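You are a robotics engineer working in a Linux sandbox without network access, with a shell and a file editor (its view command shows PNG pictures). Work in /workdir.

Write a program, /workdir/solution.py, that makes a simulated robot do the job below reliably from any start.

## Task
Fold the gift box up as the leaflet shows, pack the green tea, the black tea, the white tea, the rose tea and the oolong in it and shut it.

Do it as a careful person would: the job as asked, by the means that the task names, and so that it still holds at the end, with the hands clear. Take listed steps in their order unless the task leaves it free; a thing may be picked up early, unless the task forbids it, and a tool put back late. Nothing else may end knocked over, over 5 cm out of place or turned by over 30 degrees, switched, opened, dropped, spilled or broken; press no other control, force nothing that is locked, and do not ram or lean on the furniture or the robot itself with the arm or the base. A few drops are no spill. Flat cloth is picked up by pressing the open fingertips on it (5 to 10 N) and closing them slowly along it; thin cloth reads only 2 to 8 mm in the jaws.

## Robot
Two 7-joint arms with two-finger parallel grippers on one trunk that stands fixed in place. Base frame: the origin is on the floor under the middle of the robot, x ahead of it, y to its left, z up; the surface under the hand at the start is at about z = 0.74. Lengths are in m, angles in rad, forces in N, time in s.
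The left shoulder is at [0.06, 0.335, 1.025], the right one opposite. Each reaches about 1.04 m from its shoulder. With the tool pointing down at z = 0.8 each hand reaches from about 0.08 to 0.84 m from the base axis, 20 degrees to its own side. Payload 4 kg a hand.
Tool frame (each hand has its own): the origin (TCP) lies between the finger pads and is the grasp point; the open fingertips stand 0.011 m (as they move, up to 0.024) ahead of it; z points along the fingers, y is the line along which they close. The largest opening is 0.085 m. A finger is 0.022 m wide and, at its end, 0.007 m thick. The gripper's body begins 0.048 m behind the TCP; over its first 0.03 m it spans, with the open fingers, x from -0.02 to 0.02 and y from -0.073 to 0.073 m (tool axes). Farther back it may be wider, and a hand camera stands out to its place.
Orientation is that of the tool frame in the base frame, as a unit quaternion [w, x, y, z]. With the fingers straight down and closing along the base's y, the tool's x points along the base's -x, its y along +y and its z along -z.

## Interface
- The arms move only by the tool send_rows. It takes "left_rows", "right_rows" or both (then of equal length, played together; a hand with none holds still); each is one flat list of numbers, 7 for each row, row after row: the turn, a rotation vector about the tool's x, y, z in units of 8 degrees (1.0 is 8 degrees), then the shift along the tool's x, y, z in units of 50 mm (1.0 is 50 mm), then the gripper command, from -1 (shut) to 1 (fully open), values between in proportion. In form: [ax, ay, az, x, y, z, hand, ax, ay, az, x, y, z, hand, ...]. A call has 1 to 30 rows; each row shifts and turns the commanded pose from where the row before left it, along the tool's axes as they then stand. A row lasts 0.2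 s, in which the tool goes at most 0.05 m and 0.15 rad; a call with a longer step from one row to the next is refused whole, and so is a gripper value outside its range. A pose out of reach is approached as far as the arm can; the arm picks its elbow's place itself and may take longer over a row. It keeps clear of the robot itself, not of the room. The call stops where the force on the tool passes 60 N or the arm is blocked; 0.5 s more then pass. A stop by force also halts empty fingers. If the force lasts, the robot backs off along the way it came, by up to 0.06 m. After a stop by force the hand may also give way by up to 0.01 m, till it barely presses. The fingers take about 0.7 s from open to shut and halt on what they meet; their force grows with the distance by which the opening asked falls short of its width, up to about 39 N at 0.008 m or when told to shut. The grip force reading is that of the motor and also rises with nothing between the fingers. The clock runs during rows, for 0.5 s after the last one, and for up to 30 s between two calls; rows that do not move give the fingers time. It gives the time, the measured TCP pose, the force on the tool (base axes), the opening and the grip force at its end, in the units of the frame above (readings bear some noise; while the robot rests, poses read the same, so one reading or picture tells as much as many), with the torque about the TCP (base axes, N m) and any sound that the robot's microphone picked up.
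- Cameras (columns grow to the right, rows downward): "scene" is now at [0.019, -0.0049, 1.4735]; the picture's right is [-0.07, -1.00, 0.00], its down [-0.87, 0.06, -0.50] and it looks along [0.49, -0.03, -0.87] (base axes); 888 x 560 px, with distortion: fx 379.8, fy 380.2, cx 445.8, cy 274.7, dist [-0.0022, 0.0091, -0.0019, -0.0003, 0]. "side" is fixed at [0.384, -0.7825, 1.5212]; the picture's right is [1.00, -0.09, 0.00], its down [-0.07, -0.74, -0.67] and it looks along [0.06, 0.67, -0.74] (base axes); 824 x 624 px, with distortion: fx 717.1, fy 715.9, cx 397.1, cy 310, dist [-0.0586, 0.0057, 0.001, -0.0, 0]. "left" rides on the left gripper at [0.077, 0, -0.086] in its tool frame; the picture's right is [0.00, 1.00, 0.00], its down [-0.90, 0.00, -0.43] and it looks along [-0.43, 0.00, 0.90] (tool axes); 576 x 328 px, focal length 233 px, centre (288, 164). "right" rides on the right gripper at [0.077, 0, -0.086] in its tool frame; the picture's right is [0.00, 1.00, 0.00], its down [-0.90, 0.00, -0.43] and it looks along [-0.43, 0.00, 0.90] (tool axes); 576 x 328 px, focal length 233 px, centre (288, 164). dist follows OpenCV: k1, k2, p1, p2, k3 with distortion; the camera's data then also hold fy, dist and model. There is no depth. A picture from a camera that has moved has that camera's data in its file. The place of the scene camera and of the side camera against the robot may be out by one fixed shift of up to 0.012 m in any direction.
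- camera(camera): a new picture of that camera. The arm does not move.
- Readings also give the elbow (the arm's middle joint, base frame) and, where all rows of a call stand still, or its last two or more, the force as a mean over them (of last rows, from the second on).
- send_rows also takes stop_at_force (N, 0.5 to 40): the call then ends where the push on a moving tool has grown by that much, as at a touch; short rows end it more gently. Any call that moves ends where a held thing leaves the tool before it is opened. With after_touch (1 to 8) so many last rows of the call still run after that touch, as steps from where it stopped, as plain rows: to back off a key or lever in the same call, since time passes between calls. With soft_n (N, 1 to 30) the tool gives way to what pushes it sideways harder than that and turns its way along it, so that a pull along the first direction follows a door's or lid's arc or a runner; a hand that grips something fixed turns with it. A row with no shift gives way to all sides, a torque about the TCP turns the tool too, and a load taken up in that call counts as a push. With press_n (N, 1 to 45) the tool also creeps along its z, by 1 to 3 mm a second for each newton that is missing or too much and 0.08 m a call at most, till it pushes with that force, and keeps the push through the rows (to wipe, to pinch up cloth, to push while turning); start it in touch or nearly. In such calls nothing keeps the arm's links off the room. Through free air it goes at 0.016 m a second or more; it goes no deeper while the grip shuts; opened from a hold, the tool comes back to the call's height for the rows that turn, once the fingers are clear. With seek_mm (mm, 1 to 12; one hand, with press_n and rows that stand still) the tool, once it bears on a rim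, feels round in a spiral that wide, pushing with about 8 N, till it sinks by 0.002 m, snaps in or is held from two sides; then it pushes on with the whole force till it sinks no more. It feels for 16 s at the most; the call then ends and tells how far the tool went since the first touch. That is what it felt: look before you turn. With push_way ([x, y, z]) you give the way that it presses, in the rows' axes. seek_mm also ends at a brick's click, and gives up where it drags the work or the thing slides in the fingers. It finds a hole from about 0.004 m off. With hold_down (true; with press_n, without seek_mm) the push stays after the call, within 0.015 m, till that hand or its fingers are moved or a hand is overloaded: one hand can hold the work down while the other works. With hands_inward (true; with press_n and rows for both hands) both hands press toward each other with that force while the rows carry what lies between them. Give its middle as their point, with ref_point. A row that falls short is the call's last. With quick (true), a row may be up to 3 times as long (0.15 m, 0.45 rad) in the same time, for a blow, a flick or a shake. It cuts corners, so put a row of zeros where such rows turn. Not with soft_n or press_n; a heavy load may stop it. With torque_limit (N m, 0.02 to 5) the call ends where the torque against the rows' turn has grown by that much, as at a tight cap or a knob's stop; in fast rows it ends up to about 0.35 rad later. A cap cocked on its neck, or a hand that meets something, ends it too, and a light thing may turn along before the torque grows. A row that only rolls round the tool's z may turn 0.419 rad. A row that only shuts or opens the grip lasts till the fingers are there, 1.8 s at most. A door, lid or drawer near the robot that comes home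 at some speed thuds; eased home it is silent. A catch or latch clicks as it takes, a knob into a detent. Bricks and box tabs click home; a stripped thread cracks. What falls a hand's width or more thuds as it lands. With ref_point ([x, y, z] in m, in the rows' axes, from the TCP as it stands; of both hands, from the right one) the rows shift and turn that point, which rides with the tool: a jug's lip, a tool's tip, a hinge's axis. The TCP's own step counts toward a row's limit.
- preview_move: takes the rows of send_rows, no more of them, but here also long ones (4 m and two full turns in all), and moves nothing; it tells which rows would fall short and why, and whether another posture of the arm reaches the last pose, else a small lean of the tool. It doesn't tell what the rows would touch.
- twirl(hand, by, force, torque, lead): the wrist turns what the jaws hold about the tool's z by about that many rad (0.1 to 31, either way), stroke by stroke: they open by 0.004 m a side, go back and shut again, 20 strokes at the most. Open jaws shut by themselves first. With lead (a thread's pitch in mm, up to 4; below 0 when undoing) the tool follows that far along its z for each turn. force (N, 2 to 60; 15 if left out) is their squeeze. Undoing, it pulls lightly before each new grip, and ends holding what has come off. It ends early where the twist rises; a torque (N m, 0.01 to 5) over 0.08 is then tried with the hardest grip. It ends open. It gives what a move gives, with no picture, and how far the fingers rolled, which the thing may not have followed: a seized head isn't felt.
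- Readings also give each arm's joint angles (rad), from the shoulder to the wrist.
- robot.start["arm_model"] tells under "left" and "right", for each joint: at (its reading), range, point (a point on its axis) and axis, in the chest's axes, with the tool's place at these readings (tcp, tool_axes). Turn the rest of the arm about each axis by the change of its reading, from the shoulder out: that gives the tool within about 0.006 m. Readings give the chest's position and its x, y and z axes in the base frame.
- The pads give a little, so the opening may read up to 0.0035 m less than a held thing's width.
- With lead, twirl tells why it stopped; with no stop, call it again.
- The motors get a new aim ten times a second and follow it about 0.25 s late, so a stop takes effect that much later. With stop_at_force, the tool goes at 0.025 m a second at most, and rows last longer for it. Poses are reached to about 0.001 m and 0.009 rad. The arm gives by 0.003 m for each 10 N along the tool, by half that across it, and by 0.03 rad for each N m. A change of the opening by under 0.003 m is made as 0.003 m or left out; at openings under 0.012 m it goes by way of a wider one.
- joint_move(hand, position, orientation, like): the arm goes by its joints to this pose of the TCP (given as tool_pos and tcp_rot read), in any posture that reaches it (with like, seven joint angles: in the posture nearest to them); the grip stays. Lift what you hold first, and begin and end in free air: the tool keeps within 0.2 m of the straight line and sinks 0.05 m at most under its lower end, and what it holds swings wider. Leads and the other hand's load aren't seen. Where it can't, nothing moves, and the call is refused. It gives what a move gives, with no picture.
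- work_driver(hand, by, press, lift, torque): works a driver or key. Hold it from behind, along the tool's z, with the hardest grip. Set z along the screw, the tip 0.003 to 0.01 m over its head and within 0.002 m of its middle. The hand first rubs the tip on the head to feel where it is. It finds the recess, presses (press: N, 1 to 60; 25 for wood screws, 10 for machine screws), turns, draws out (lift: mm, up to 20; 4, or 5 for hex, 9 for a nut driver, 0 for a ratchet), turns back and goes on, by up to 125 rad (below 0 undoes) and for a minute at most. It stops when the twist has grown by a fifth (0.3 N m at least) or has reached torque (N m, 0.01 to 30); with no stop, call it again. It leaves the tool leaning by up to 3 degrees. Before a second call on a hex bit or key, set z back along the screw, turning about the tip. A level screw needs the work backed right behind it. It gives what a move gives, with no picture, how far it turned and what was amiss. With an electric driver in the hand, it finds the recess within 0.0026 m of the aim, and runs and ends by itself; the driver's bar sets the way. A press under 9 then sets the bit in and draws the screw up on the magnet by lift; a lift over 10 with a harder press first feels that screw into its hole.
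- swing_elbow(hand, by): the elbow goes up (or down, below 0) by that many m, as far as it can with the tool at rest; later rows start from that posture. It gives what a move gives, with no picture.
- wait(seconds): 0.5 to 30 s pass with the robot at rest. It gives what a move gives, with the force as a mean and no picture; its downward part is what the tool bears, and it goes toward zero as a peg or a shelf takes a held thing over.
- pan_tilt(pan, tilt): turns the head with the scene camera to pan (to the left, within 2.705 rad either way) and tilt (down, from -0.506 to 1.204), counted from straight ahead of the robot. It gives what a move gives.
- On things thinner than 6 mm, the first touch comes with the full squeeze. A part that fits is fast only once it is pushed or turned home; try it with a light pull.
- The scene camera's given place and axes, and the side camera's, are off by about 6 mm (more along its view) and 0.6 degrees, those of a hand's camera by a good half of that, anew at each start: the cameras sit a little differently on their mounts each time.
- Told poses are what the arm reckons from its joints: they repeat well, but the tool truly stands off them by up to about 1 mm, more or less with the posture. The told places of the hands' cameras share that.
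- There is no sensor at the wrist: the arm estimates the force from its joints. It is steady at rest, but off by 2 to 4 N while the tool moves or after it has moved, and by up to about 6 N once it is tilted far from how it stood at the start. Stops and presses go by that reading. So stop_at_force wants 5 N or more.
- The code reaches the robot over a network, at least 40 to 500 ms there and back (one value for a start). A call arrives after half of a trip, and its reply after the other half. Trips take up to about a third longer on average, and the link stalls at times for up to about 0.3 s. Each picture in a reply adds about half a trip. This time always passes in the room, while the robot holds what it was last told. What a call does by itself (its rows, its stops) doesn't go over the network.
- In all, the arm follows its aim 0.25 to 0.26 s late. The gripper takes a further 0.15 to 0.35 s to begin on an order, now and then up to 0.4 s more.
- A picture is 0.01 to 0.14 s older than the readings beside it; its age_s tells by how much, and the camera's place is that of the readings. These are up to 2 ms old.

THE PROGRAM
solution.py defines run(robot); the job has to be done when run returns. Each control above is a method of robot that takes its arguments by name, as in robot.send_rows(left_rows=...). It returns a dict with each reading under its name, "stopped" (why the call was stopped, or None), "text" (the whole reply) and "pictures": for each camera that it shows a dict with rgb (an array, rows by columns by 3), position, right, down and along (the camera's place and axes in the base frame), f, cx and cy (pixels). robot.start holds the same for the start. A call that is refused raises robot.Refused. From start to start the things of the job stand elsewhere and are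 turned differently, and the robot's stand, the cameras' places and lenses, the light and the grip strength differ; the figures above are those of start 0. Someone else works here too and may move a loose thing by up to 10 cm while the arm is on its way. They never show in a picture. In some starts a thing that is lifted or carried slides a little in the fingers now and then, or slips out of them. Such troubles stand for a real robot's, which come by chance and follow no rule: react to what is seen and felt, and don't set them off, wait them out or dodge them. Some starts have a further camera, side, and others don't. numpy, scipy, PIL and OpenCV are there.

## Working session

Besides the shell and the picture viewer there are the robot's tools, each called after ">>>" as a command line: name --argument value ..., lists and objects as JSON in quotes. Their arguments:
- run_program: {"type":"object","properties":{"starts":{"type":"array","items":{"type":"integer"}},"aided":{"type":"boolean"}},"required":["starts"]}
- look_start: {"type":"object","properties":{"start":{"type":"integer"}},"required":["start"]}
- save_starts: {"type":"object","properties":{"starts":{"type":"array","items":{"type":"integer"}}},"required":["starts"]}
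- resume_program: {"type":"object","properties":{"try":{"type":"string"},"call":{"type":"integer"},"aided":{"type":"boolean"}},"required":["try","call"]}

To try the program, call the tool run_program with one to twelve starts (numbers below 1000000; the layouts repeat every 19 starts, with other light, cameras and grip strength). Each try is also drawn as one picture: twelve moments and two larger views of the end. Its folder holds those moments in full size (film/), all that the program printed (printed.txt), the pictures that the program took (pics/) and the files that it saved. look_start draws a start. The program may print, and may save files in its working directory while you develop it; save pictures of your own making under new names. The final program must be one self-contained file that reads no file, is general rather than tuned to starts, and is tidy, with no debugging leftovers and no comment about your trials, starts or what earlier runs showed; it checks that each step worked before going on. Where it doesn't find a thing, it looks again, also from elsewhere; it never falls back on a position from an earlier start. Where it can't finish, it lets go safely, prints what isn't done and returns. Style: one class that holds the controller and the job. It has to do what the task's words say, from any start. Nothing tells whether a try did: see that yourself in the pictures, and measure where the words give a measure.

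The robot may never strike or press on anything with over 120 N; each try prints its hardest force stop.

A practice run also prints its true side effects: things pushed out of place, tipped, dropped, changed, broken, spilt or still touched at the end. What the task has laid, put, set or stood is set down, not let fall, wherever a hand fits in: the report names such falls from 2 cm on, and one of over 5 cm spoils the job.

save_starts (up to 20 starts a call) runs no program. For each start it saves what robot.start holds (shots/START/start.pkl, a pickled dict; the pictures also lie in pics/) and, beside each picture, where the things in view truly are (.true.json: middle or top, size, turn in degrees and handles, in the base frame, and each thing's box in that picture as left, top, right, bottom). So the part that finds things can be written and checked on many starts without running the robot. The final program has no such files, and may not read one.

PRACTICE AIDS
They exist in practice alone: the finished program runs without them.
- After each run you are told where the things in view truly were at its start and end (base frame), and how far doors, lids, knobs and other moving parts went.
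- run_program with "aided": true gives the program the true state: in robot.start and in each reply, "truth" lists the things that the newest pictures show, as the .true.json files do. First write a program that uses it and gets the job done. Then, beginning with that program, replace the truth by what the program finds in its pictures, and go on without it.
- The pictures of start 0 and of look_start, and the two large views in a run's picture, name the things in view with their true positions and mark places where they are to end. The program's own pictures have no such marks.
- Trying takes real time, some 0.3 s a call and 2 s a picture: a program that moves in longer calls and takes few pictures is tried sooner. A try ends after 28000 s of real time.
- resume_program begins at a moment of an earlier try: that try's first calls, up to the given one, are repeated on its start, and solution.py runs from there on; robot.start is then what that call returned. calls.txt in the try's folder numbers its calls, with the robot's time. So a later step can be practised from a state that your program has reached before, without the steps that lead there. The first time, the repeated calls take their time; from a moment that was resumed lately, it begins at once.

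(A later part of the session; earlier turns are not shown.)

```bash
cd /workdir/dev; cat lib.py job2.py job3.py
```

```text
import numpy as np, cv2, pickle, json
from scipy.spatial.transform import Rotation as Rot
np.set_printoptions(precision=4,suppress=True,linewidth=200)
def q2R(q): return Rot.from_quat([q[1],q[2],q[3],q[0]]).as_matrix()
def R2q(R):
    x,y,z,w=Rot.from_matrix(R).as_quat(); return [float(w),float(x),float(y),float(z)]
def rv(v): return Rot.from_rotvec(v).as_matrix()
def unit(v): v=np.asarray(v,float); return v/np.linalg.norm(v)
def Rz(d): return rv([0,0,np.radians(d)])
def Rx(d): return rv([np.radians(d),0,0])
def Ry(d): return rv([0,np.radians(d),0])
def frame(z,x):
    z=unit(z); x=np.asarray(x,float); x=unit(x-z*(x@z)); return np.column_stack([x,np.cross(z,x),z])
DOWN=frame([0,0,-1],[-1,0,0])

def tipoff(w):
    return 0.0112+np.sqrt(0.0575**2-(w/2-0.0057)**2)-0.044
HANDS=('left','right')
class Count:
    def __init__(s,r): s._r=r; s.n=0; s.start=r.start; s.Refused=r.Refused
    def __getattr__(s,k):
        def f(**kw):
            s.n+=1; return getattr(s._r,k)(**kw)
        return f
class Bot:
    def __init__(s,robot):
        s.r=Count(robot); s.last=robot.start
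        s.w={h:(0 if s.last[h+'_grip_width']<0.004 else s.last[h+'_grip_width']) for h in HANDS}
        s.cmd={h:s.pose(h) for h in HANDS}
        s.O=np.zeros(3); s.B=np.eye(3)
    def setbox(s,x,y,yaw): s.O=np.array([x,y,0.74]); s.B=Rz(yaw+90)
    def truebox(s):
        t=[t for t in s.truth if t['name']=='gift box'][0]; s.setbox(*t['centre'][:2],t['yaw'])
    def T(s,p,R,w=0,n=1,off=(0,0,0),geo=None):
        """tip point p (mm, box frame), orientation R in box frame, opening w mm; off: tool-frame offset of the point from tip centre"""
        R=s.B@R; g=(w if geo is None else geo)/1000
        return (s.O+s.B@np.asarray(p,float)/1000-R@(np.array([0,0,tipoff(g)])+np.array(off)/1000),R,w/1000,n)
    def pose(s,h): return np.array(s.last[h+'_tool_pos']),q2R(s.last[h+'_tcp_rot'])
    def tip(s,h):
        p,R=s.pose(h); return s.B.T@(p+R[:,2]*tipoff(s.last[h+'_grip_width'])-s.O)*1000
    def rows(s,h,way,v,w):
        p,R=s.cmd[h]; g=s.w[h]; out=[]
        for wp in way:
            p1=p if wp[0] is None else np.asarray(wp[0],float); R1=R if wp[1] is None else wp[1]
            if len(wp)>2 and wp[2] is not None: g=wp[2]
            d=Rot.from_matrix(R.T@R1).as_rotvec()
            k=max(1,int(np.ceil(max(np.linalg.norm(p1-p)/v,np.linalg.norm(d)/w)-1e-6)),wp[3] if len(wp)>3 else 1)
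            st=(p1-p)/k
            for i in range(k):
                row=list(d/k/np.radians(8))+list(R.T@st/0.05)+[float(np.clip(g/0.085*2-1,-1,1))]; R=R@rv(d/k); p=p+st
                out.append((row,p,R,g))
        return out
    def go(s,left=None,right=None,v=0.045,w=0.14,**kw):
        import re
        rr={h:s.rows(h,way,v,w) for h,way in(('left',left),('right',right)) if way}
        n=max(len(x) for x in rr.values())
        for h in rr:
            row,p,R,g=rr[h][-1]; rr[h]+=[([0]*6+[row[6]],p,R,g)]*(n-len(rr[h]))
        for i in range(0,n,30):
            s.last=s.r.send_rows(**{h+'_rows':[float(a) for r in x[i:i+30] for a in r[0]] for h,x in rr.items()},**kw)
            extra=s.last['text'].split('time_s')[0].strip()
            if extra: print('  NOTE',extra[:300])
            why=s.last['stopped']
            if 'out of reach' in s.last['text']: print('  REACH',[l for l in s.last['text'].split('\n') if 'out of reach' in l]); raise SystemExit
            if why:
                print('  STOP',why[:150])
                m=re.search(r'row (\d+)',why); k=i+int(m.group(1))-1 if m else i
                if 'measured one' in why:
                    old=dict(s.cmd)
                    for h in HANDS: s.cmd[h]=s.pose(h)
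                    for h in rr: s.w[h]=rr[h][k][3]
                    if 'left the tool' in why and not getattr(s,'carry',0):
                        return s.go(**{h:[r[1:] for r in rr[h][k:]] if h in rr else [old[h]] for h in HANDS},v=v,w=w,**kw)
                    break
                for h in rr:
                    pts=[s.cmd[h][0]]+[r[1] for r in rr[h][i:k+1]]; pm=s.pose(h)[0]; best=(pm,9)
                    for a,b in zip(pts[:-1],pts[1:]):
                        t=np.clip((pm-a)@(b-a)/max((b-a)@(b-a),1e-12),0,1); q=a+t*(b-a); e=np.linalg.norm(q-pm)
                        if e<best[1]: best=(q,e)
                    s.cmd[h]=(best[0],rr[h][k][2]); s.w[h]=rr[h][k][3]
                break
            for h in rr:
                _,p,R,g=rr[h][min(i+30,n)-1]; s.cmd[h]=(p,R); s.w[h]=g
        for k in s.last:
            if 'sound' in k or 'heard' in k: print('  SOUND',k,s.last[k])
        return s.last
    def pic(s,c):
        r=s.r.camera(camera=c); s.truth=r.get('truth'); s.truth=s.truth['things'] if isinstance(s.truth,dict) else s.truth; return r['pictures'][c]
    def ang(s,tr=None):
        tr=tr or s.last.get('truth') or []
        tr=tr['things'] if isinstance(tr,dict) else tr
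        o=[]
        for t in tr:
            if 'now' in t and abs(t['now'])>0.4: o.append(''.join(w[0] for w in t['name'].split()[2:])+f"={t['now']:.0f}")
            if t['name']=='gift box lid' and abs(t['centre'][2]-0.741)>0.003:
                bx=[x for x in tr if x['name']=='gift box']; c=s.B.T@(np.array(t['centre'])-(bx[0]['centre'] if bx else s.O))*1000; E=np.radians(t['now'])
                o.append('D=%.0f'%np.degrees(np.arctan2((t['centre'][2]-0.7414)*1000,c[0]-81.5)-np.arctan2(76.7*np.sin(E),43+76.7*np.cos(E))))
            if t['name']=='gift box': o.append('box'+str(np.round(s.B.T@(t['centre']-s.O)*1000).astype(int).tolist()).replace(' ','')+f"{t['yaw']:.0f}")
        return ' '.join(o)
    def show(s,tag='',hands=HANDS):
        l=s.last
        print(tag,*[f"|{h[0]} {np.round(s.tip(h),1).tolist()} F{np.round(s.B.T@l[h+'_force'],1).tolist()} w{l[h+'_grip_width']*1000:.0f}".replace(', ',',') for h in hands],s.ang())

def cs(a): return np.cos(np.radians(a)),np.sin(np.radians(a))
class Fold:
    """hinge point H (u,v), outward direction az (deg, box frame), width r; cam=+1/-1 picks the side of the camera"""
    def __init__(s,b,hand,H,az,r,cam=1):
        s.b,s.h,s.H,s.az,s.r,s.cam=b,hand,np.array([*H,0.]),az,r,cam
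        s.n=Rz(az)@[1,0,0]; s.t=np.cross([0,0,1],s.n)
    def R(s,lean):
        c,n=cs(lean); return frame(-c*np.array([0,0,1])-n*s.n,s.cam*s.t)
    def pad(s,d,z,lean,W,n=1):
        R=s.R(lean); sg=np.sign(R[:,1]@s.n)
        return s.b.T(s.H+d*s.n+[0,0,z],R,W,n,off=(0,sg*W/2,0))
    def tip(s,d,z,lean,n=1): return s.b.T(s.H+d*s.n+[0,0,z],s.R(lean),0,n)
    def edge(s,a,r,lean,W):
        c,n=cs(a); return s.pad(r*c+1.5*n,1.2+r*n-1.5*c,lean,W)
    def push(s,a,r,lean,n=1):
        c,m=cs(a); l=np.radians(lean)
        hw=5*np.sin(np.radians(a)+l) ; o=1.4+max(hw,0)
        return s.tip(r*c+o*m,1.4+r*m-o*c,lean,n)
    def go(s,way,**kw):
        r=s.b.go(**{s.h:way},**kw)
        return r
    def sh(s,tag): s.b.show(tag,(s.h,))
    def F(s): return s.b.B.T@s.b.last[s.h+'_force']
    def lift(s,W=60,N=20,top=65):
        s.go([s.pad(s.r+6,30,5,W),s.pad(s.r+6,5,5,W,2),s.pad(s.r+6,-0.3,5,W,2)]); f0=s.F()@s.n
        pre=N/2.0
        for i in range(4):
            s.go([s.pad(s.r-pre,-0.3,5,W,3 if i==0 else 1)]); f=s.F()@s.n-f0; s.sh(f'push {pre:.1f}')
            if f>N*0.9: break
            pre+=min(6,(N-f)/max(f/pre,1))
        s.go([s.edge(a,s.r-pre*min(1,1-(a-25)/80),5+a*0.3,W) for a in range(10,top+1,11)]); s.sh('lift')
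        s.go([s.edge(50,s.r+12,25,W),s.edge(40,s.r+22,30,W)]); s.sh('released')
    def under(s):
        s.go([s.tip(s.r+30,45,30),s.tip(s.r+12,4,30,2),s.tip(s.r+2,4,30),s.push(45,s.r*0.72,30)]); s.sh('under')

def other(h): return 'left' if h=='right' else 'right'
SG={'left':1,'right':-1}
def lean(az,deg,cam):
    ax=Rz(az)@[0,1,0]; return rv(ax*np.radians(deg))@Rz(cam-180)@DOWN
class Job(Bot):
    def look(s,cam='side',box=True):
        s.pic(cam)
        if box: s.truebox()
        print('LOOK',s.r.n,s.O.round(4),s.ang(s.truth))
    def ready(s,hands=HANDS):
        s.go(**{h:[(np.array([*s.cmd[h][0][:2],max(s.cmd[h][0][2],0.86)]),None),s.T([0,SG[h]*220,130],DOWN,0)] for h in hands})
    def turn(s,cam0,cam1,p):
        k=int(abs(cam1-cam0)/80)+1
        return [s.T(p,lean(0,0,cam0+(cam1-cam0)*(i+1)/k),0) for i in range(k)]
    def force(s,h): return s.B.T@np.array(s.last[h+'_force'])
    def press(s,h,u,v,R,N=30,side=(0,0),z=2.8):
        s.go(**{h:[s.T([u,v,70],R),s.T([u,v,z+5],R),s.T([u,v,z+5],R)]}); f0=s.force(h)
        p=np.array([u,v,z-N/2.4+1.5]); want=np.array([-side[0],-side[1],N])
        for i in range(4):
            s.go(**{h:[s.T(p,R,n=3 if i==0 else 1)]}); e=s.force(h)-f0-want
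            if np.abs(e).max()<3: break
            p=p+e/[1.5,1.5,2.3]
        s.show(f'press {p.round(1)} n={i+1}',(h,))
    def liftup(s,f,N,W=60,top=56):
        r=f.r
        f.go([f.pad(r+6,60,5,W),f.pad(r+6,5,5,W,2),f.pad(r+6,-3,5,W,2)]); f0=f.F()@f.n
        pre=N/1.6
        for i in range(4):
            f.go([f.pad(r-pre,-3,5,W,3 if i==0 else 1)]); F=f.F()@f.n-f0
            if F>N*0.9: break
            pre+=min(6,(N-F)/max(F/pre,1))
        f.sh(f'push {pre:.1f} n={i+1}')
        f.go([f.edge(a,r-pre*min(1,1-(a-25)/80),5+a*0.3,W) for a in np.linspace(10,top+9,6)]); f.sh('lift')
        f.go([f.edge(50,r+10,25,W),f.pad(r+10,15,25,W),f.pad(r+6,4,25,30,2),f.pad(r-6,4,25,30,2),f.pad(r*0.65,r*0.3,25,30,2)]); f.sh('under')
    def arc(s,f,a,rho,lean=25,W=30,n=1):
        c,m=cs(a); return f.pad(rho*c+1.4*m,1.4+rho*m-1.4*c,lean,W,n)
    def side(s,h):
        g=SG[h]; f=Fold(s,h,(0,g*91.5),g*90,43,cam=g)
        s.liftup(f,17)
        f.go([s.arc(f,x,31) for x in (45,60,75,90,105,120,132,110,80,55)]+[f.pad(38,36,28,30),f.tip(40,40,30,4)]); f.sh('half')
        f.go([f.push(x,33,30) for x in (60,80,100,120,135,150)]+[f.push(163,33,30,3)]); f.sh('over')
        f.go([f.push(163,33,30,20)]); f.sh('held')
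        f.go([f.push(x,33,30) for x in (145,125,100,80,65)]+[f.tip(30,65,10)]); f.sh('side rest')
    def ear(s,h,e):
        g=SG[h]
        def P(u,v,z,n=1): return s.T([e*(78.3+u),g*v,z],DOWN,0,n)
        s.go(**{h:[P(28,150,60),P(28,150,22),P(33,100,22),P(28,83,22),P(19,75,22),P(8,71,22),P(-10,71,22)]},v=0.02); s.show('swept',(h,))
        s.go(**{h:[P(14,71,22),P(33,83,22),P(33,83,60)]}); s.show('ear rest',(h,))
    def nudge(s,h):
        g=SG[h]; R=Rx(-15*g)@DOWN
        s.go(**{h:[s.T([0,g*120,62],R),s.T([0,g*120,30],R),s.T([0,g*95,30],R,n=3)]}); s.show('nudge',(h,))
        s.go(**{h:[s.T([0,g*120,30],R),s.T([0,g*120,62],R)]}); s.show('nudged',(h,))
    def stage1(s):
        s.ready(); s.look()
        s.press('left',0,5,Rx(-28)@DOWN,30,(0,-5)); s.side('right'); s.ready(); s.look()
        s.press('right',0,-5,Rx(28)@DOWN,30,(0,5)); s.side('left'); s.ear('left',-1); s.ear('left',1); s.nudge('left'); s.ready(); s.look()
        s.press('left',0,5,Rx(-28)@DOWN,15); s.ear('right',-1); s.ear('right',1); s.nudge('right'); s.ready(); s.look()

    def front(s):
        j=s
        j.go(left=j.turn(180,360,[40,160,130]),right=j.turn(180,90,[-150,-120,130]))
        j.press('left',42,10,lean(30,25,360),30,(-5,0))
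        f=Fold(j,'right',(-124.5,0),180,46.5,cam=-1)
        f.go([f.pad(f.r+6,60,5,85)]); j.look('right')
        r=f.r; W=85
        f.go([f.pad(r+6,60,5,W),f.pad(r+6,5,5,W,2),f.pad(r+6,-2,5,W,2)]); f0=f.F()@f.n
        pre=9
        f.go([f.pad(r-pre,-2,5,W,3)]); f.sh('push')
        f.go([f.edge(a,r-pre*min(1,1-(a-25)/80),5+a*0.3,W) for a in np.linspace(10,65,6)]); f.sh('lift'); j.look('right')
        f.go([f.edge(50,r+10,25,W),f.pad(r+10,15,15,W),f.pad(r+6,4,10,36,2),f.pad(r-5,4,10,36,2)]+[f.pad(45*cs(a)[0]-2,45*cs(a)[1]-13,5,36,2) for a in (40,55,70,85)]+[j.arc(f,a,32,5,36,2) for a in (100,120,140,158)]); f.sh('creased')
        j.last=j.r.wait(seconds=4)
        f.go([j.arc(f,a,32,5,36) for a in (120,90,70)]+[f.pad(22,20,5,85,3)]); f.sh('rest'); j.look('right')

    def roll(j):
        f=Fold(j,'right',(-81.5,0),180,47,cam=-1); W=85
        f.go([f.pad(58,0,5,W,2),f.pad(50,0,5,W,2),f.pad(38,0,5,W,3)]); f.sh('push')
        f.go([j.arc(f,a,rho,5+a*0.35,W,2) for a,rho in ((12,38),(25,38),(40,38),(55,37),(70,36),(87,36))]); f.sh('up')
        def O(u,z,ln,W,n=2):   # outer finger's pad edge at (u,z)
            R=f.R(ln); sg=np.sign(R[:,1]@f.n)
            f.go([j.T([u,0,z],R,W,n,off=(0,sg*W/2,0))]); f.sh(f'O {u,z,ln,W}')
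        O(-83.5,36,35,42,6); O(-83,36,25,40); O(-83,35,15,38); j.look('right')
        O(-83,28,6,33.5); O(-83,24.5,2,29); O(-83,21,0,23.5,3); O(-83,19.5,0,17,3); j.look('right'); O(-83,19,0,13,3); O(-81,19,0,5,4)
        j.look('right')
        R=f.R(0); f.go([j.T([-78,0,6],R,5,3)]); f.sh('down')
        f.go([j.T([-78,0,18],R,5,2),j.T([-78,0,18],R,24,5),j.T([-78,0,70],R,24)]); f.sh('open')
        j.look('right'); j.look('side')
class Job3(Job):
    def ear(s,h,e,Wp=14,hold=12):
        g=SG[h]
        def P(u,v,z,W=40,n=1): return s.T([e*(78.3+u),g*(v+W/2),z],DOWN,W,n)
        s.go(**{h:[P(36,145,60),P(36,145,22),P(37,120,22),P(38,100,9),P(36,75,9),P(28,66,9),P(-22,66,12)]},v=0.02); s.show('swept',(h,))
        s.go(**{h:[P(-22,92-W,14,W,2) for W in (30,20,Wp)]+[P(-22,92-Wp,14,Wp,hold)]}); s.show('pinched',(h,))
        s.go(**{h:[P(-22,66,14,40,3),P(5,66,20,40),P(22,66,22,40),P(22,66,60,40)]},v=0.02); s.show('ear rest',(h,))
    def stage1(s):
        s.ready(); s.look()
        s.press('left',0,5,Rx(-28)@DOWN,30,(0,-5)); s.side('right'); s.ready(); s.look()
        s.press('right',0,-5,Rx(28)@DOWN,30,(0,5)); s.side('left'); s.ear('left',-1); s.ear('left',1); s.nudge('left'); s.ready(); s.look()
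        s.press('left',0,5,Rx(-28)@DOWN,20); s.ear('right',-1); s.ear('right',1); s.nudge('right'); s.ready(); s.look()
    def front(j):
        j.go(left=j.turn(180,360,[40,160,130]),right=j.turn(180,90,[-150,-120,130])); j.look()
        j.press('left',42,10,lean(30,25,360),30,(-5,0))
        f=Fold(j,'right',(-124.5,0),180,46.5,cam=-1); r=f.r; W=85
        f.go([f.pad(r+6,60,5,W),f.pad(r+6,5,5,W,2),f.pad(r+6,-2,5,W,2)]); f0=f.F()@f.n
        pre=9
        f.go([f.pad(r-pre,-2,5,W,3)]); f.sh('push')
        for a in (10,20,30,40,50):
            f.go([f.edge(a,r-pre,min(5,10-a*0.25),W)]); f.sh(f'lift {a}')
        for d,z,ln in ((15,26,0),(5,25,3),(-5,24,8),(-12,23,10)):
            f.go([f.pad(d,z,ln,W,2)]); f.sh(f'push {d}')
        f.go([f.pad(10,24,5,W),f.pad(40,24,5,W),f.pad(45,10,10,W)]); j.look('right')
def run(robot):
    j=Job3(robot); j.look(); j.stage1(); j.front()
```

```bash
cd /workdir/dev; cat job5.py r9.py job6.py job8.py
```

```text
def chain(*links):
    """point (u,z) at the end of links (angle,length) from hinge A, and the outer normal there"""
    p=np.array([-81.5,1.4]); th=0
    for a,l in links:
        th+=a; c,n=cs(th); p=p+l*np.array([-c,n])
    return p,np.array([-n,-c])
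class Job5(Job3):
    def ball(j,c,R,n=1):
        return j.T(np.array(c,float)+6*R[:,2],R,0,n)
    def on(j,A,B,C,rho,v,R,N=0,n=1):
        p,nn=chain((A,43),(B,6.7),(C,rho)); c=p+nn*(7.4-N/1.8)
        return j.ball([c[0],v,c[1]],R,n)
    def crease(j,top=100):
        RH=lean(0,35,270); RF=lean(180,38,90)
        j.go(left=j.turn(360,270,[40,160,130]))
        j.press('left',15,0,RH,38,(-5,0))
        f=Fold(j,'right',(-124.5,0),180,46.5,cam=-1); r=f.r; W=85
        f.go([f.pad(r+6,60,5,W),f.pad(r+6,5,5,W,2),f.pad(r+6,-2,5,W,2)]); f0=f.F()@f.n
        pre=9
        f.go([f.pad(r-pre,-2,5,W,3)]); f.sh('push')
        f.go([f.edge(a,r-pre,min(5,10-a*0.25),W) for a in (10,20,30,40,50,55)]); f.sh('lifted')
        f.go([f.pad(r+5,22,10,W),f.pad(r+18,30,30,W),f.tip(r+22,30,38,4)]); j.look('right')
        j.go(left=[j.T([15,0,30],RH)]); j.press('left',-102,0,RH,30); j.look('right')
        f.go([j.ball([-185,0,9],RF),j.ball([-165,0,9],RF,2)]); f.sh('under')
        for B in (25,45,65,85,top):
            f.go([j.on(0,B,15,33-(B-25)*0.1,0,RF,7,2)]); f.sh(f'B {B}')
        f.go([j.on(0,B,15,33-(B-25)*0.1,0,RF,0) for B in (80,60,35)]); j.look('right')
        j.go(left=[j.T([-102,0,30],RH),j.T([-60,0,70],RH)]); j.press('left',15,0,RH,30,(-3,0)); j.look('right')
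    def roll(j):
        RF=lean(180,38,90); RK=lean(0,40,270); RH=lean(0,35,270); vF=-20
        f=Fold(j,'right',(-81.5,vF),180,47,cam=-1); W=85
        f.go([f.pad(75,15,33,W,4),f.pad(62,1,33,W,2),f.pad(50,1,33,W,2)]); f.sh('near')
        f.go([f.pad(40,1,33,W,2)]); f.sh('push')
        for a,rho in ((12,39),(25,38),(40,37),(55,36),(70,36),(87,36)):
            f.go([j.arc(f,a,rho,33+a*0.12,W,2)]); f.sh(f'up {a}')
        def O(u,z,ln,W,n=2):   # outer finger's pad edge at (u,z)
            R=f.R(ln); sg=np.sign(R[:,1]@f.n)
            f.go([j.T([u,vF,z],R,W,n,off=(0,sg*W/2,0))]); f.sh(f'O {u,z,ln,W} g{j.last["right_grip_force"]:.0f}')
        O(-82,36,45,40,6); O(-82,36,35,37); O(-82,36,25,36); O(-82,35,14,35)
        vK=25
        j.go(left=[j.T([15,vK,65],RK),j.on(87,88,15,28,vK,RK,-25),j.on(87,88,15,28,vK,RK,8,3)]); j.show('landed')
        O(-82.5,35,5,55,3)
        for C,N in ((30,6),(45,7),(58,8)):
            j.go(left=[j.on(90,92,C,28,vK,RK,N,2)]); j.show(f'C {C} {N}')
        O(-90,35,0,55); O(-90,4.5,0,55,4); j.show('low'); j.look('right')
        O(-84,4.5,0,36); O(-83,4.5,0,28); O(-83,5,0,24); j.show('grip')
        j.go(left=[j.ball([-30,vK,35],RK,2),j.ball([-10,vK,70],RK)]); j.show('K off')
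        for a in ((-83,6,0,20),(-83,7,0,16),(-83,7,0,12),(-83,7,0,9),(-83,7,0,5)): O(*a)
        j.look('right')
        O(-83,2,0,5); O(-88,6,0,24,4); O(-88,60,0,24); j.look('right')
def run(robot):
    j=Job5(robot); j.look(); j.crease(); j.roll()
def run(robot):
    j=Job5(robot); j.look()
    j.go(right=j.turn(90,180,[-78,0,70]))
    j.go(right=[j.T([-78,0,52],DOWN)]); j.show('above')
    for z in (47,44,41,38,35,32):
        j.go(right=[j.T([-78,0,z],DOWN,0,2)]); j.show(f'z {z}',('right',)); print([k for k in j.last if 'left' not in k and 'right' not in k]) if z==47 else 0
        if 'click' in j.last['text']: print(j.last['text'])
    j.go(right=[j.T([-78,0,70],DOWN)]); j.look('right'); j.go(left=j.turn(270,180,[0,220,130])); j.ready(); j.look()
class Job6(Job5):
    def bp(j,f,a,rho,ln,N=0,n=1):
        """shut ball on outer face of panel at angle a, lever rho"""
        c,m=cs(a); o=7.4-N/1.8
        ctr=f.H+f.n*(rho*c+o*m)+np.array([0,0,1.4+rho*m-o*c])
        return j.ball(ctr,f.R(ln),n)
    def flap(j,f,top,ln=30,hold=15,pre=17):
        r=f.r; W=85
        f.go([f.pad(r+6,60,5,W),f.pad(r+6,5,5,W,2),f.pad(r+6,-2,5,W,2)]); f.sh('down')
        f.go([f.pad(r-pre,-2,5,W,3)]); j.show('push')
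        f.go([f.edge(a,r-pre*min(1,1-(a-40)/60),5+a*0.25,W) for a in np.linspace(10,76,7)]); j.show('lifted')
        f.go([f.pad(r+5,24,25,W),f.pad(r+12,42,ln,W),f.tip(r+14,42,ln,4)]); f.sh('released')
        f.go([f.tip(r+10,3,ln,2),f.tip(r-2,3,ln)]); f.sh('under')
        for a in (60,90,120,150):
            f.go([j.bp(f,a-15,r*0.7,ln,5),j.bp(f,a,r*0.7,ln,5)]); f.sh(f'a {a}')
        f.go([j.bp(f,top,r*0.7,ln,5,hold)]); f.sh('held')
        f.go([j.bp(f,a,r*0.7,ln,0) for a in (140,120,100,80,65)]+[f.tip(30,65,10)]); f.sh('rest')
    def wing(j,h,top=150):
        g=SG[h]; j.press(other(h),212,g*-25,Rx(28*g)@DOWN,42,(0,7*g))
        j.flap(Fold(j,h,(212,g*86.6),g*90,34.4,cam=g),top)
        j.go(**{x:[j.T([212,SG[x]*(100 if x==h else 25),90],j.B.T@j.cmd[x][1]),j.T([150,SG[x]*220,130],DOWN)] for x in HANDS}); j.look()
def run(robot):
    j=Job6(robot); j.look(); j.wing('right'); j.wing('left',160)
class Job7(Job6):
    def drag(j,x,y,yaw):
        R=lean(0,0,90)
        j.go(right=[j.T([-78,0,70],R,40),j.T([-78,0,25],R,40),j.T([-78,0,25],R,5,5)]); j.show('gripped')
        j.setbox(x,y,yaw-90)
        j.go(right=[j.T([-78,0,25],R,5,4)],v=0.02); j.show('dragged')
        j.go(right=[j.T([-78,0,25],R,40,4),j.T([-78,0,80],R,40),j.T([100,-170,130],R,0)]); j.look()
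    def lidflap(j,top=172):
        RH=lean(180,25,180)
        j.press('left',160,0,RH,42,(7,0))
        f=Fold(j,'right',(278,0),0,33,cam=1); r=f.r; W=85; pre=17
        f.go([f.pad(r+6,-0+70,5,W),f.pad(r+6,5,5,W,2),f.pad(r+6,-2,5,W,2)]); f.sh('down')
        f.go([f.pad(r-pre,-2,5,W,3)]); j.show('push')
        f.go([f.edge(a,r-pre*min(1,1-(a-40)/90),5,W) for a in np.linspace(10,76,7)]); j.show('lifted')
        f.go([f.edge(a,r-6,5,W) for a in (90,105,120)]); j.show('lifted')
        f.go([f.pad(15,24,5,W),f.pad(32,24,5,W),f.pad(32,50,5,W),f.tip(32,50,5,4)]); f.sh('released')
        f.go([f.tip(42,50,5),f.tip(42,16,5),j.bp(f,50,28,5,0,2),j.bp(f,62,28,5,4)]); f.sh('behind')
        for a in (90,120):
            f.go([j.bp(f,a-15,26,5,5),j.bp(f,a,25,5,5)]); f.sh(f'a {a}')
        f.go([j.bp(f,top,24,5,7,18)]); f.sh('held')
        f.go([j.bp(f,a,25,5,0) for a in (110,90,75,60)]+[f.tip(20,65,5)]); f.sh('rest')
        j.go(left=[j.T([160,0,90],RH),j.T([100,220,130],DOWN)],right=[j.T([290,0,100],f.R(0)),j.T([200,-170,130],f.R(0))])
        j.look(); j.look('scene')
def run(robot):
    j=Job7(robot); j.look()
    j.go(right=j.turn(180,90,[0,-170,130])); j.drag(0.37,-0.04,0); j.lidflap()
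def lidpt(D,E,s,o=0):
    """(u,z) of the point s along the lid from E, o off its outer face"""
    c,n=cs(D); p=np.array([81.5+43*c,1.4+43*n]); c,n=cs(D+E)
    return p+s*np.array([c,n])+(1.4+o)*np.array([n,-c])
class Job8(Job7):
    def raise_(j,top=70):
        j.RH=Rx(-25)@DOWN
        j.press('left',-30,12,j.RH,20)
        R=lean(0,0,90); p0=np.array([277,0,12.]); D=np.array([81.5,0,1.4])
        j.go(right=[j.T([284,0,70],R,44),j.T(p0+[7,0,0],R,44),j.T(p0,R,0,5)]); j.show('grip')
        p0=p0+[2.5,0,0]
        j.go(right=[j.T(D+Ry(-a)@(p0-D),Ry(-a)@R,0) for a in np.linspace(0,top,10)[1:]]+[(None,None,None,10)]); j.show('raised'); j.look(box=False)
        a=top*0.6
        j.go(right=[j.T(D+Ry(-x)@(p0-D),Ry(-x)@R,0) for x in (top*0.8,a)]+[j.T(D+Ry(-a)@(p0-D),Ry(-a)@R,40,4),j.T(D+Ry(-a)@(p0-D+[0,0,40]),Ry(-a)@R,40),j.T([285,0,170],R,0)]); j.show('released')
        j.look()
    def pushpt(j,D,E,R,s=148,n=1,N=0):
        q=lidpt(D,E,s,6-N/2); return j.ball([q[0],0,q[1]],R,n)
    def shank(j,D,R,gap=0,n=1):
        q=lidpt(D,0,155); return j.T([q[0]+7+gap,0,q[1]-22],R,0,n)
    def backwall(j):
        R=lean(0,0,90)
        j.go(right=[j.shank(25,R,30),j.shank(10,R,12),j.shank(15,R),j.shank(22,R),j.shank(30,R)]); j.show('behind',('right',))
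        j.go(right=[j.shank(D,R) for D in (38,45,52,60,68,75,82,90,95,100,104,108)])
        j.go(right=[j.shank(108,R,n=15)]); j.show('held',('right',))
        j.go(right=[j.shank(D,R) for D in (95,80,65,50,40,30)]); j.show('rest',('right',)); j.look()
def run(robot):
    j=Job8(robot); j.look(); j.raise_(); j.backwall()
    j.go(left=[j.T([-30,12,80],j.RH),j.T([0,220,130],DOWN)]); j.look()
class Job9(Job8):
    def holdfront(j):
        j.RH=lean(90,40,270); a=-j.RH[:,2]; p=np.array([-78,48,27.])
        j.go(left=j.turn(180,270,[-30,220,130])+[j.T(p+a*70,j.RH,30),j.T(p,j.RH,30),j.T(p,j.RH,5,4)]); j.show('holding')
    def letfront(j):
        a=-j.RH[:,2]; p=np.array([-78,48,27.])
        j.go(left=[j.T(p,j.RH,20,4),j.T(p+a*110,j.RH,20)]); j.show('let go')
    def raise_(j,top=57):
        R=lean(0,0,90); p0=np.array([277,0,12.]); D=np.array([81.5,0,1.4])
        j.go(right=[j.T([284,0,70],R,44),j.T(p0+[7,0,0],R,44),j.T(p0,R,0,5)]); j.show('grip')
        p0=p0+[2.5,0,0]
        j.go(right=[j.T(D+Ry(-a)@(p0-D),Ry(-a)@R,0) for a in np.linspace(0,top,9)[1:]]+[(None,None,None,10)]); j.show('raised'); j.look(box=False)
        a=top*0.5
        j.go(right=[j.T(D+Ry(-x)@(p0-D),Ry(-x)@R,0) for x in (top*0.83,top*0.66,a)]+[j.T(D+Ry(-a)@(p0-D),Ry(-a)@R,40,4),j.T(D+Ry(-a)@(p0-D+[0,0,40]),Ry(-a)@R,40),j.T([285,0,170],R,0)]); j.show('released')
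        j.look()
    def close(j):
        R=lean(0,0,90)
        j.go(right=[j.shank(D,R) for D in (40,50,60,70,80,90)]); j.show('up',('right',))
        for E in (15,30,45,55,62):
            j.go(right=[j.pushpt(90,E-7,R,138),j.pushpt(90,E,R,138)]); j.show(f'E {E}',('right',))
        j.look(box=False); j.letfront()
        for E in (68,73,77,81,85,88,91,95):
            j.go(right=[j.pushpt(90,E,R,138)]); j.show(f'E {E}',('right',))
        j.look(box=False)
        j.go(right=[j.pushpt(90,80,R,138,3),j.T([-50,0,130],R)]); j.show('off'); j.look('right'); j.look('left')
def run(robot):
    j=Job9(robot); j.look(); j.holdfront(); j.raise_(); j.backwall(); j.close()
class Job10(Job9):
    def close(j):
        RG=Rx(-20)@Ry(-15)@DOWN; R=Rx(15)@DOWN; v=-35
        j.go(left=j.turn(270,180,[-80,150,130]),right=j.turn(90,180,[200,-190,190])); j.look()
        g=np.array([-69.5,40,49.5])-RG@[-11,0,0]
        j.go(left=[j.T(g+[0,0,30],RG),j.T(g+[0,0,4],RG),j.T(g+[0,0,4],RG)]); j.show('over')
        j.go(left=[j.T(g+[0,0,-8],RG,n=3)]); j.show('guide')
        def sh(D,gap=0): q=lidpt(D,0,155); return j.T([q[0]+11+gap,v,q[1]-22],R)
        def on(D,E,s=128,n=1): q=lidpt(D,E,s); return j.T(np.array([q[0],v,q[1]+1])-R@[11,0,0],R,0,n)
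        j.go(right=[j.T([290,-130,120],R),sh(25,15)]+[sh(D) for D in (30,40,50,60,70,80,88)]); j.show('up')
        j.go(right=[on(88,E) for E in (12,20,28,36,44,52)])
        for E in (58,63,68,73,77,81,85):
            j.go(right=[on(88,E-3),on(88,E+2)]); j.show(f'E {E}')
            if j.force('right')[2]>12: break
        j.go(left=[j.T(g+[0,0,2],RG,n=2),j.T(g+[-15,20,50],RG)]); j.show('guide off'); j.look('left',box=False)
        for E in (88,91,94,97,100):
            j.go(right=[on(90,E,n=2)]); j.show(f'E {E}',('right',))
            if j.force('right')[2]>12: break
        j.go(right=[(None,None,None,25)])
        j.look('left',box=False)
        for E in (88,84,78): j.go(right=[on(90,E,n=2)]); j.show(f'E {E}',('right',))
        j.go(right=[on(90,60)]); j.look('left',box=False); j.r.wait(seconds=20); j.look('left',box=False); j.look(box=False)
def run(robot):
    j=Job10(robot); j.look(); j.RH=lean(90,40,270); j.w['left']=0.005
    j.go(right=[j.T([290,0,85],lean(0,0,90)),j.T([290,-190,190],lean(0,0,90))])
    j.setbox(0.43,-0.04,-90); j.go(left=[j.T([-78,48,27],j.RH,5,4)],v=0.02); j.letfront(); j.look(); j.close()

def run(robot):
    j=Job10(robot); j.look()
    j.go(right=j.turn(180,90,[0,-170,130])); j.drag(0.37,-0.04,0); j.lidflap(128)
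    j.holdfront(); j.raise_(); j.backwall()
    j.go(right=[j.T([290,0,85],lean(0,0,90)),j.T([290,-190,190],lean(0,0,90))])
    j.setbox(0.43,-0.04,-90); j.go(left=[j.T([-78,48,27],j.RH,5,4)],v=0.02); j.letfront(); j.look(); j.close()
```

View /workdir/start0/pics/000_scene.png

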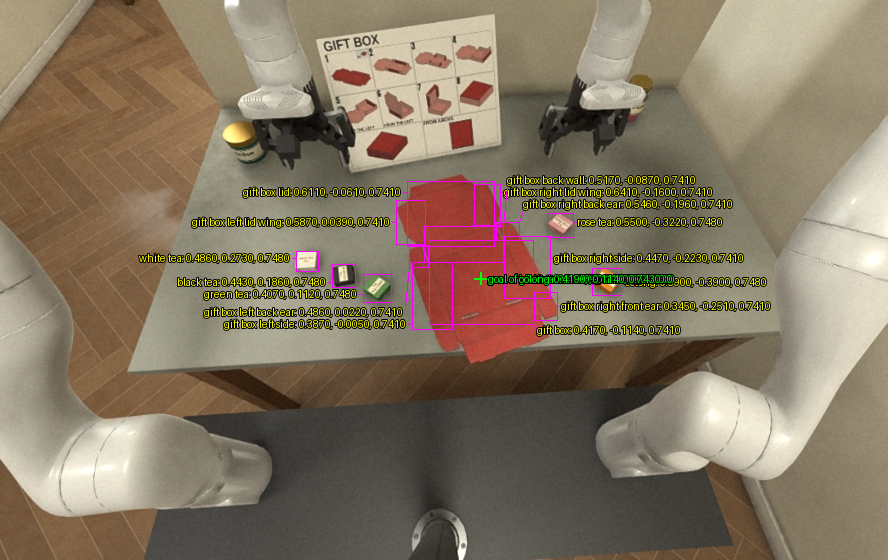

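```bash
cd /workdir; ls runs/058_start12 runs/058_start12/pics | head -80; cat runs/058_start12/printed.txt | cut -c1-220; grep -n "" runs/058_start12/calls.txt | sed -n 180,225p | cut -c1-150; cat shots/12/*scene*.true.json 2>/dev/null | head -5; ls shots/12 shots/12/pics; cat dev/vis.py
```

```text
runs/058_start12:
calls.txt
film
film.png
pics
printed.txt
solution.py

runs/058_start12/pics:
206_side.json
206_side.png
212_side.json
212_side.png
230_side.json
230_side.png
231_scene.json
231_scene.png
235_side.json
235_side.png
238_side.json
238_side.png
243_side.json
243_side.png
248_side.json
248_side.png
250_side.json
250_side.png
264_left.json
264_left.png
269_left.json
269_left.png
274_left.json
274_left.png
277_left.json
277_left.png
278_side.json
278_side.png
LOOK 1 [ 0.448 -0.011  0.74 ] box[0,0,2]-82 rlw=86 llw=88 rbe=92 lbe=92 ls=89 rs=89
gripped |l [151.6,220.1,129.3] F[1.6,-0.9,-0.8] w0 |r [-78.3,0.1,25.4] F[0.1,-1.6,-0.1] w10 box[0,0,3]-82 wt=90 fw=89 ls=89 rs=89 lbe=92 rbe=92 llw=88
dragged |l [197.5,268.1,129.3] F[1.7,-0.7,-0.7] w0 |r [-78.0,0.1,26.3] F[1.0,-0.6,-0.4] w10 box[0,0,4]-90 wt=89 fw=89 ls=89 rs=89 lbe=92 rbe=92 bw=-0 llw=88
LOOK 6 [ 0.37 -0.04  0.74] box[0,0,1]-90 rbe=92 rs=89 rlw=86 llw=88 lbe=92 wt=88 iw=91
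press [159.3   7.9 -23. ] n=4 |l [160.0,-1.2,6.3] F[-6.5,2.4,44.1] w0 box[0,0,2]-90 lbe=92 rbe=92 llw=88 rlw=86 ls=89 rs=89
down |r [274.4,-0.1,4.2] F[-0.1,-1.4,3.9] w85 box[0,0,2]-90 lbe=92 rbe=92 llw=88 rlw=86 ls=89 rs=89
push |l [158.8,-1.5,6.0] F[-7.9,3.0,44.8] w0 |r [267.3,-2.6,8.9] F[26.1,4.5,1.2] w86 box[-1,1,2]-90 lf=10 lbe=92 rbe=92 llw=88 rlw=86 ls=89 rs=89
lifted |l [158.6,-1.5,6.0] F[-7.9,2.8,43.9] w0 |r [250.0,-3.0,33.9] F[9.5,-1.6,6.5] w86 box[-1,1,2]-91 lf=61 lbe=92 rbe=92 rlw=86 llw=88 ls=89 rs=89
lifted |l [158.6,-1.5,6.0] F[-8.0,2.9,44.5] w0 |r [225.4,-1.2,31.7] F[5.3,0.6,2.6] w85 box[-1,1,2]-91 lf=109 llw=88 rlw=86 lbe=92 rbe=92 ls=89 rs=89
released |r [309.1,-0.7,50.7] F[-0.1,-1.2,-0.3] w0 box[-1,1,2]-91 lf=53 lbe=92 rbe=92 llw=88 rlw=86 ls=89 rs=89
behind |r [294.9,-0.9,18.0] F[3.0,-2.3,0.0] w0 box[-1,1,2]-91 lf=80 lbe=92 rbe=92 llw=88 rlw=86 ls=89 rs=89
a 90 |r [283.0,-0.8,20.7] F[4.2,-0.4,-1.5] w0 box[-1,1,2]-91 lf=102 lbe=92 rbe=92 llw=88 rlw=86 ls=89 rs=89
a 120 |r [270.5,-0.8,20.3] F[4.4,-0.7,0.9] w0 box[-1,1,2]-91 lf=125 lbe=92 rbe=92 llw=88 rlw=86 ls=89 rs=89
held |r [266.6,-0.8,18.4] F[4.6,-0.5,2.8] w0 box[-1,1,2]-91 lf=133 lbe=92 rbe=92 llw=88 rlw=86 ls=89 rs=89
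rest |r [297.3,-0.0,64.8] F[1.3,-0.7,-0.7] w0 box[-1,1,2]-91 lf=74 lbe=92 rbe=92 llw=88 rlw=86 ls=89 rs=89
LOOK 23 [ 0.368 -0.037  0.74 ] box[0,0,2]-90 rlw=86 lbe=92 ls=89 rbe=92 llw=88 lf=74 rs=89
LOOK 24 [ 0.368 -0.037  0.74 ] box[0,0,2]-90 rlw=86 lbe=92 ls=89 rbe=92 llw=88 lf=74 rs=89
holding |l [-78.7,48.5,27.9] F[0.7,-1.0,1.7] w10 |r [201.8,-174.0,130.6] F[0.7,0.3,0.1] w0 box[-1,1,2]-90 wt=89 iw=92 fw=89 ls=89 lbe=92 rlw=86 rs=89 rbe=92
grip |l [-79.2,48.6,28.0] F[-0.3,-1.2,1.3] w10 |r [276.6,-0.7,11.4] F[3.1,-1.3,1.3] w3 box[-1,1,2]-90 lf=89 wt=89 iw=92 fw=90 l=0 ls=89 rlw=86 llw=88 lbe=92
raised |l [-78.4,48.2,28.2] F[-0.9,-0.3,1.1] w10 |r [180.1,-0.7,173.3] F[3.7,0.6,2.7] w3 box[0,1,3]-90 lf=86 wt=89 iw=92 fw=90 l=14 D=47 ls=89 llw=88 rlw=86 lbe=92
LOOK 28 [ 0.368 -0.037  0.74 ] box[0,1,3]-90 lf=86 wt=89 iw=92 fw=90 l=14 D=47 ls=89 llw=88 rlw=86 lbe=92
released |l [-78.3,48.3,28.1] F[-0.6,-1.0,1.8] w10 |r [284.7,-0.8,171.1] F[0.1,-1.9,-0.5] w0 box[0,1,2]-90 wt=89 iw=92 fw=90 ls=89 lf=74 lbe=92 rs=89 l=-1 D=16 rlw=86
LOOK 30 [ 0.368 -0.036  0.74 ] box[0,0,2]-90 wt=89 iw=92 fw=90 ls=89 lf=74 lbe=92 rs=89 l=-1 D=16 rlw=86
behind |r [264.4,-2.9,80.5] F[8.4,-1.2,1.8] w0 box[-6,0,2]-91 lf=88 wt=89 iw=92 fw=90 ls=89 l=3 D=23 llw=88 rlw=86 lbe=92
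held |r [28.7,-0.9,168.2] F[1.6,-0.9,1.0] w0 box[-1,0,2]-90 lf=74 wt=89 iw=92 fw=90 ls=89 l=58 D=64 llw=88 rlw=86 lbe=92
rest |r [262.0,-2.1,77.8] F[3.9,-1.6,2.4] w0 box[-2,0,2]-90 lf=79 wt=89 iw=92 fw=90 ls=89 l=33 D=2 llw=88 rlw=86 lbe=92
LOOK 35 [ 0.366 -0.036  0.74 ] box[0,0,2]-90 lf=79 wt=89 iw=92 fw=90 ls=89 l=33 D=2 llw=88 rlw=86 lbe=92
let go |l [-77.5,118.9,112.8] F[0.0,-2.1,1.7] w20 |r [225.1,-186.6,189.7] F[0.0,-0.1,0.2] w0 box[-1,1,1]-90 ls=89 wt=88 iw=91 fw=89 rlw=86 lbe=92 lf=74 l=27 D=10 bw=10
LOOK 39 [ 0.429 -0.039  0.74 ] box[0,0,1]-90 ls=89 wt=88 iw=91 fw=89 rlw=86 lbe=92 lf=74 l=27 D=10 bw=10
LOOK 41 [ 0.429 -0.039  0.74 ] box[0,0,1]-90 ls=89 rlw=86 wt=88 iw=91 fw=89 lf=74 lbe=92 l=27 D=10 rbe=92
over |l [-80.2,39.3,52.8] F[1.0,-0.6,1.7] w0 |r [199.9,-190.3,189.7] F[1.5,-0.3,-0.9] w0 box[0,0,1]-90 wt=88 fw=89 iw=91 ls=89 rs=89 lbe=92 rlw=86 rbe=92 bw=10
guide |l [-79.2,39.1,45.6] F[1.5,2.5,12.9] w0 |r [199.8,-190.3,189.9] F[1.5,-0.4,-0.9] w0 box[0,0,1]-90 wt=88 fw=89 iw=91 ls=89 rs=89 lbe=92 rlw=86 bw=10 rbe=92
up |l [-80.3,38.9,45.5] F[0.3,2.2,13.2] w0 |r [100.5,-35.4,177.9] F[3.4,-0.8,-0.3] w0 box[0,-1,3]-90 lf=74 wt=88 fw=89 iw=91 l=50 D=49 rlw=86 ls=89 llw=88 rs=89
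  STOP stopped in row 2 (right hand): the force on the tool passed its limit at 68 N (the readings are from after the stop); the commanded pose is now the me
E 58 |l [-86.7,41.7,46.5] F[0.6,0.7,4.0] w0 |r [9.1,-37.9,146.5] F[3.9,-0.8,0.6] w0 box[-17,-7,1]-99 wt=88 lf=74 fw=90 iw=91 l=64 D=65 rlw=85 ls=89 llw=86 rbe=103
  STOP stopped in row 2 (right hand): the force on the tool passed its limit at 65 N (the readings are from after the stop); the commanded pose is now the me
E 63 |l [-90.3,42.9,48.4] F[0.3,-0.6,2.5] w0 |r [0.5,-34.6,135.8] F[1.7,-2.1,1.0] w0 box[-32,-9,1]-105 wt=88 lf=74 iw=91 l=63 D=66 fw=89 rlw=85 ls=89 llw=85 rbe=102
  STOP stopped in row 2 (right hand): the force on the tool passed its limit at 71 N (the readings are from after the stop); the commanded pose is now the me
E 68 |l [-89.4,43.4,47.7] F[2.8,-0.8,1.5] w0 |r [-1.1,-33.2,128.2] F[2.3,-1.5,-0.3] w0 box[-145,31,-4]-120 lbe=93 l=36 D=60 ls=89 lf=74 llw=86 bw=34 rbe=94 rlw=85 wt=88
E 73 |l [-90.3,43.1,48.4] F[1.8,-0.5,0.8] w0 |r [-26.5,-35.6,86.0] F[2.4,-1.7,0.8] w0 box[-144,32,-3]-120 l=47 D=59 lbe=92 ls=89 bw=32 llw=86 lf=98 rlw=85 rbe=92 wt=88
E 77 |l [-90.3,43.1,48.3] F[1.8,-0.5,0.7] w0 |r [-29.7,-35.0,78.1] F[2.8,-0.5,3.6] w0 box[-144,32,-2]-120 l=53 D=55 lbe=92 ls=89 bw=28 llw=86 lf=108 rlw=85 rbe=92 wt=88
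E 81 |l [-90.3,43.1,48.4] F[2.0,-0.5,0.9] w0 |r [-30.2,-34.4,71.0] F[3.4,0.1,4.9] w0 box[-145,32,-2]-120 l=66 D=45 lbe=92 ls=89 bw=18 llw=86 lf=107 rlw=85 rbe=92 wt=88
E 85 |l [-90.3,43.1,48.4] F[2.1,-0.4,0.8] w0 |r [-31.4,-33.9,61.7] F[4.9,0.1,5.4] w0 box[-146,32,-1]-120 l=81 D=33 lbe=92 ls=89 bw=5 llw=86 lf=105 rlw=85 rbe=92 wt=88
guide off |l [-96.6,59.0,96.7] F[1.4,-2.1,1.2] w0 |r [-32.0,-34.2,61.3] F[4.1,0.0,4.9] w0 box[-146,32,-1]-120 l=82 D=32 bw=5 llw=86 lbe=92 ls=89 lf=104 rlw=85 rbe=92 wt=88
LOOK 54 [ 0.429 -0.039  0.74 ] box[-146,32,-1]-120 l=82 D=32 bw=5 llw=86 lbe=92 ls=89 lf=104 rlw=85 rbe=92 wt=88
E 88 |r [-33.2,-34.5,55.1] F[3.2,1.1,4.7] w0 box[-146,32,0]-120 l=92 D=25 bw=-4 llw=86 lbe=92 ls=89 lf=103 rbe=92 rlw=85 wt=88
E 91 |r [-33.1,-34.5,48.5] F[3.8,0.6,5.1] w0 box[-146,32,0]-120 l=101 D=17 bw=-13 llw=86 lbe=92 ls=89 rbe=92 lf=102 rlw=85 wt=88
E 94 |r [-33.2,-33.3,45.8] F[3.5,1.4,14.3] w0 box[-146,32,-1]-120 l=101 D=16 bw=-13 llw=86 lbe=92 ls=89 rbe=92 lf=105 rlw=85 wt=88
LOOK 59 [ 0.429 -0.039  0.74 ] box[-146,32,-1]-120 l=101 D=16 bw=-13 llw=86 lbe=92 ls=89 rbe=92 lf=105 rlw=85 wt=88
E 88 |r [-34.5,-35.4,53.6] F[1.5,-0.7,1.1] w0 box[-146,32,1]-119 l=95 D=23 bw=-7 llw=86 lbe=92 ls=89 rbe=92 rlw=85 lf=102 wt=88
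E 84 |r [-33.3,-35.2,62.1] F[2.6,-0.6,-0.2] w0 box[-145,33,1]-119 l=86 D=30 bw=1 llw=86 lbe=92 ls=89 lf=97 rlw=85 rbe=92 wt=88
E 78 |r [-30.2,-36.0,75.5] F[2.0,-1.1,-0.8] w0 box[-145,33,-4]-119 l=77 D=33 llw=86 bw=6 lbe=92 lf=78 rlw=85 ls=89 rbe=92 wt=88
LOOK 64 [ 0.429 -0.039  0.74 ] box[-144,35,-5]-117 l=67 D=37 lf=74 llw=86 lbe=92 ls=89 rlw=85 bw=6 rbe=92 lfe=90
LOOK 66 [ 0.429 -0.039  0.74 ] box[-144,35,-5]-117 l=66 D=37 lf=74 llw=86 lbe=92 ls=89 rlw=85 bw=6 rbe=92 lfe=90
LOOK 67 [ 0.429 -0.039  0.74 ] box[-144,35,-5]-117 l=66 D=37 lf=74 llw=86 lbe=92 ls=89 rlw=85 bw=6 rbe=92 lfe=90
180:180 292.2 s send_rows
181:181 293.4 s send_rows
182:182 296.6 s send_rows
183:183 298.2 s send_rows
184:184 299.1 s send_rows
185:185 300.1 s send_rows
186:186 304.2 s send_rows
187:187 306.0 s send_rows
188:188 309.1 s send_rows
189:189 309.1 s camera
190:190 309.2 s camera
191:191 315.5 s send_rows
192:192 319.2 s send_rows
193:193 323.6 s send_rows
194:194 323.7 s camera
195:195 328.6 s send_rows
196:196 328.7 s camera
197:197 330.9 s send_rows
198:198 334.6 s send_rows
199:199 338.1 s send_rows
200:200 340.5 s send_rows
201:201 340.6 s camera
202:202 342.4 s send_rows
203:203 343.7 s send_rows
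204:204 346.8 s send_rows
205:205 346.9 s camera
206:206 350.2 s send_rows
207:207 350.3 s camera
208:208 352.7 s send_rows
209:209 353.8 s send_rows
210:210 357.0 s send_rows
211:211 358.7 s send_rows
212:212 359.8 s send_rows
213:213 361.0 s send_rows
214:214 362.0 s send_rows
215:215 363.0 s send_rows
216:216 363.9 s send_rows
217:217 364.9 s send_rows
218:218 365.8 s send_rows
219:219 368.1 s send_rows
220:220 368.1 s camera
221:221 369.1 s send_rows
222:222 370.1 s send_rows
223:223 371.0 s send_rows
224:224 376.6 s send_rows
225:225 376.6 s camera
shots/12:
pics
start.pkl

shots/12/pics:
000_left.json
000_left.png
000_left.true.json
000_right.json
000_right.png
000_right.true.json
000_scene.json
000_scene.png
000_scene.true.json
000_side.json
000_side.png
000_side.true.json
import numpy as np, cv2, json
def load(p):
    c=json.load(open(p.replace('.png','.json'))); c['rgb']=cv2.imread(p)[:,:,::-1].copy(); return c
def project(c,P):
    P=np.asarray(P,float); d=P-np.array(c['position']); z=d@np.array(c['along']); x=d@np.array(c['right'])/z; y=d@np.array(c['down'])/z
    if 'dist' in c:
        k1,k2,p1,p2,k3=c['dist']; r=x*x+y*y; g=1+k1*r+k2*r*r+k3*r**3
        x,y=x*g+2*p1*x*y+p2*(r+2*x*x),y*g+p1*(r+2*y*y)+2*p2*x*y
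    return np.stack([c['f']*x+c['cx'],c.get('fy',c['f'])*y+c['cy']],-1)
def rect(c,cen,a,z,u0=-0.19,u1=0.33,v0=-0.15,v1=0.15,s=3500):
    u=np.arange(u0,u1,1/s); v=np.arange(v1,v0,-1/s); U,V=np.meshgrid(u,v)
    P=np.stack([cen[0]+U*np.cos(a)-V*np.sin(a),cen[1]+U*np.sin(a)+V*np.cos(a),U*0+z],-1)
    m=project(c,P).astype(np.float32)
    return cv2.remap(c['rgb'],m[...,0],m[...,1],cv2.INTER_CUBIC)
```

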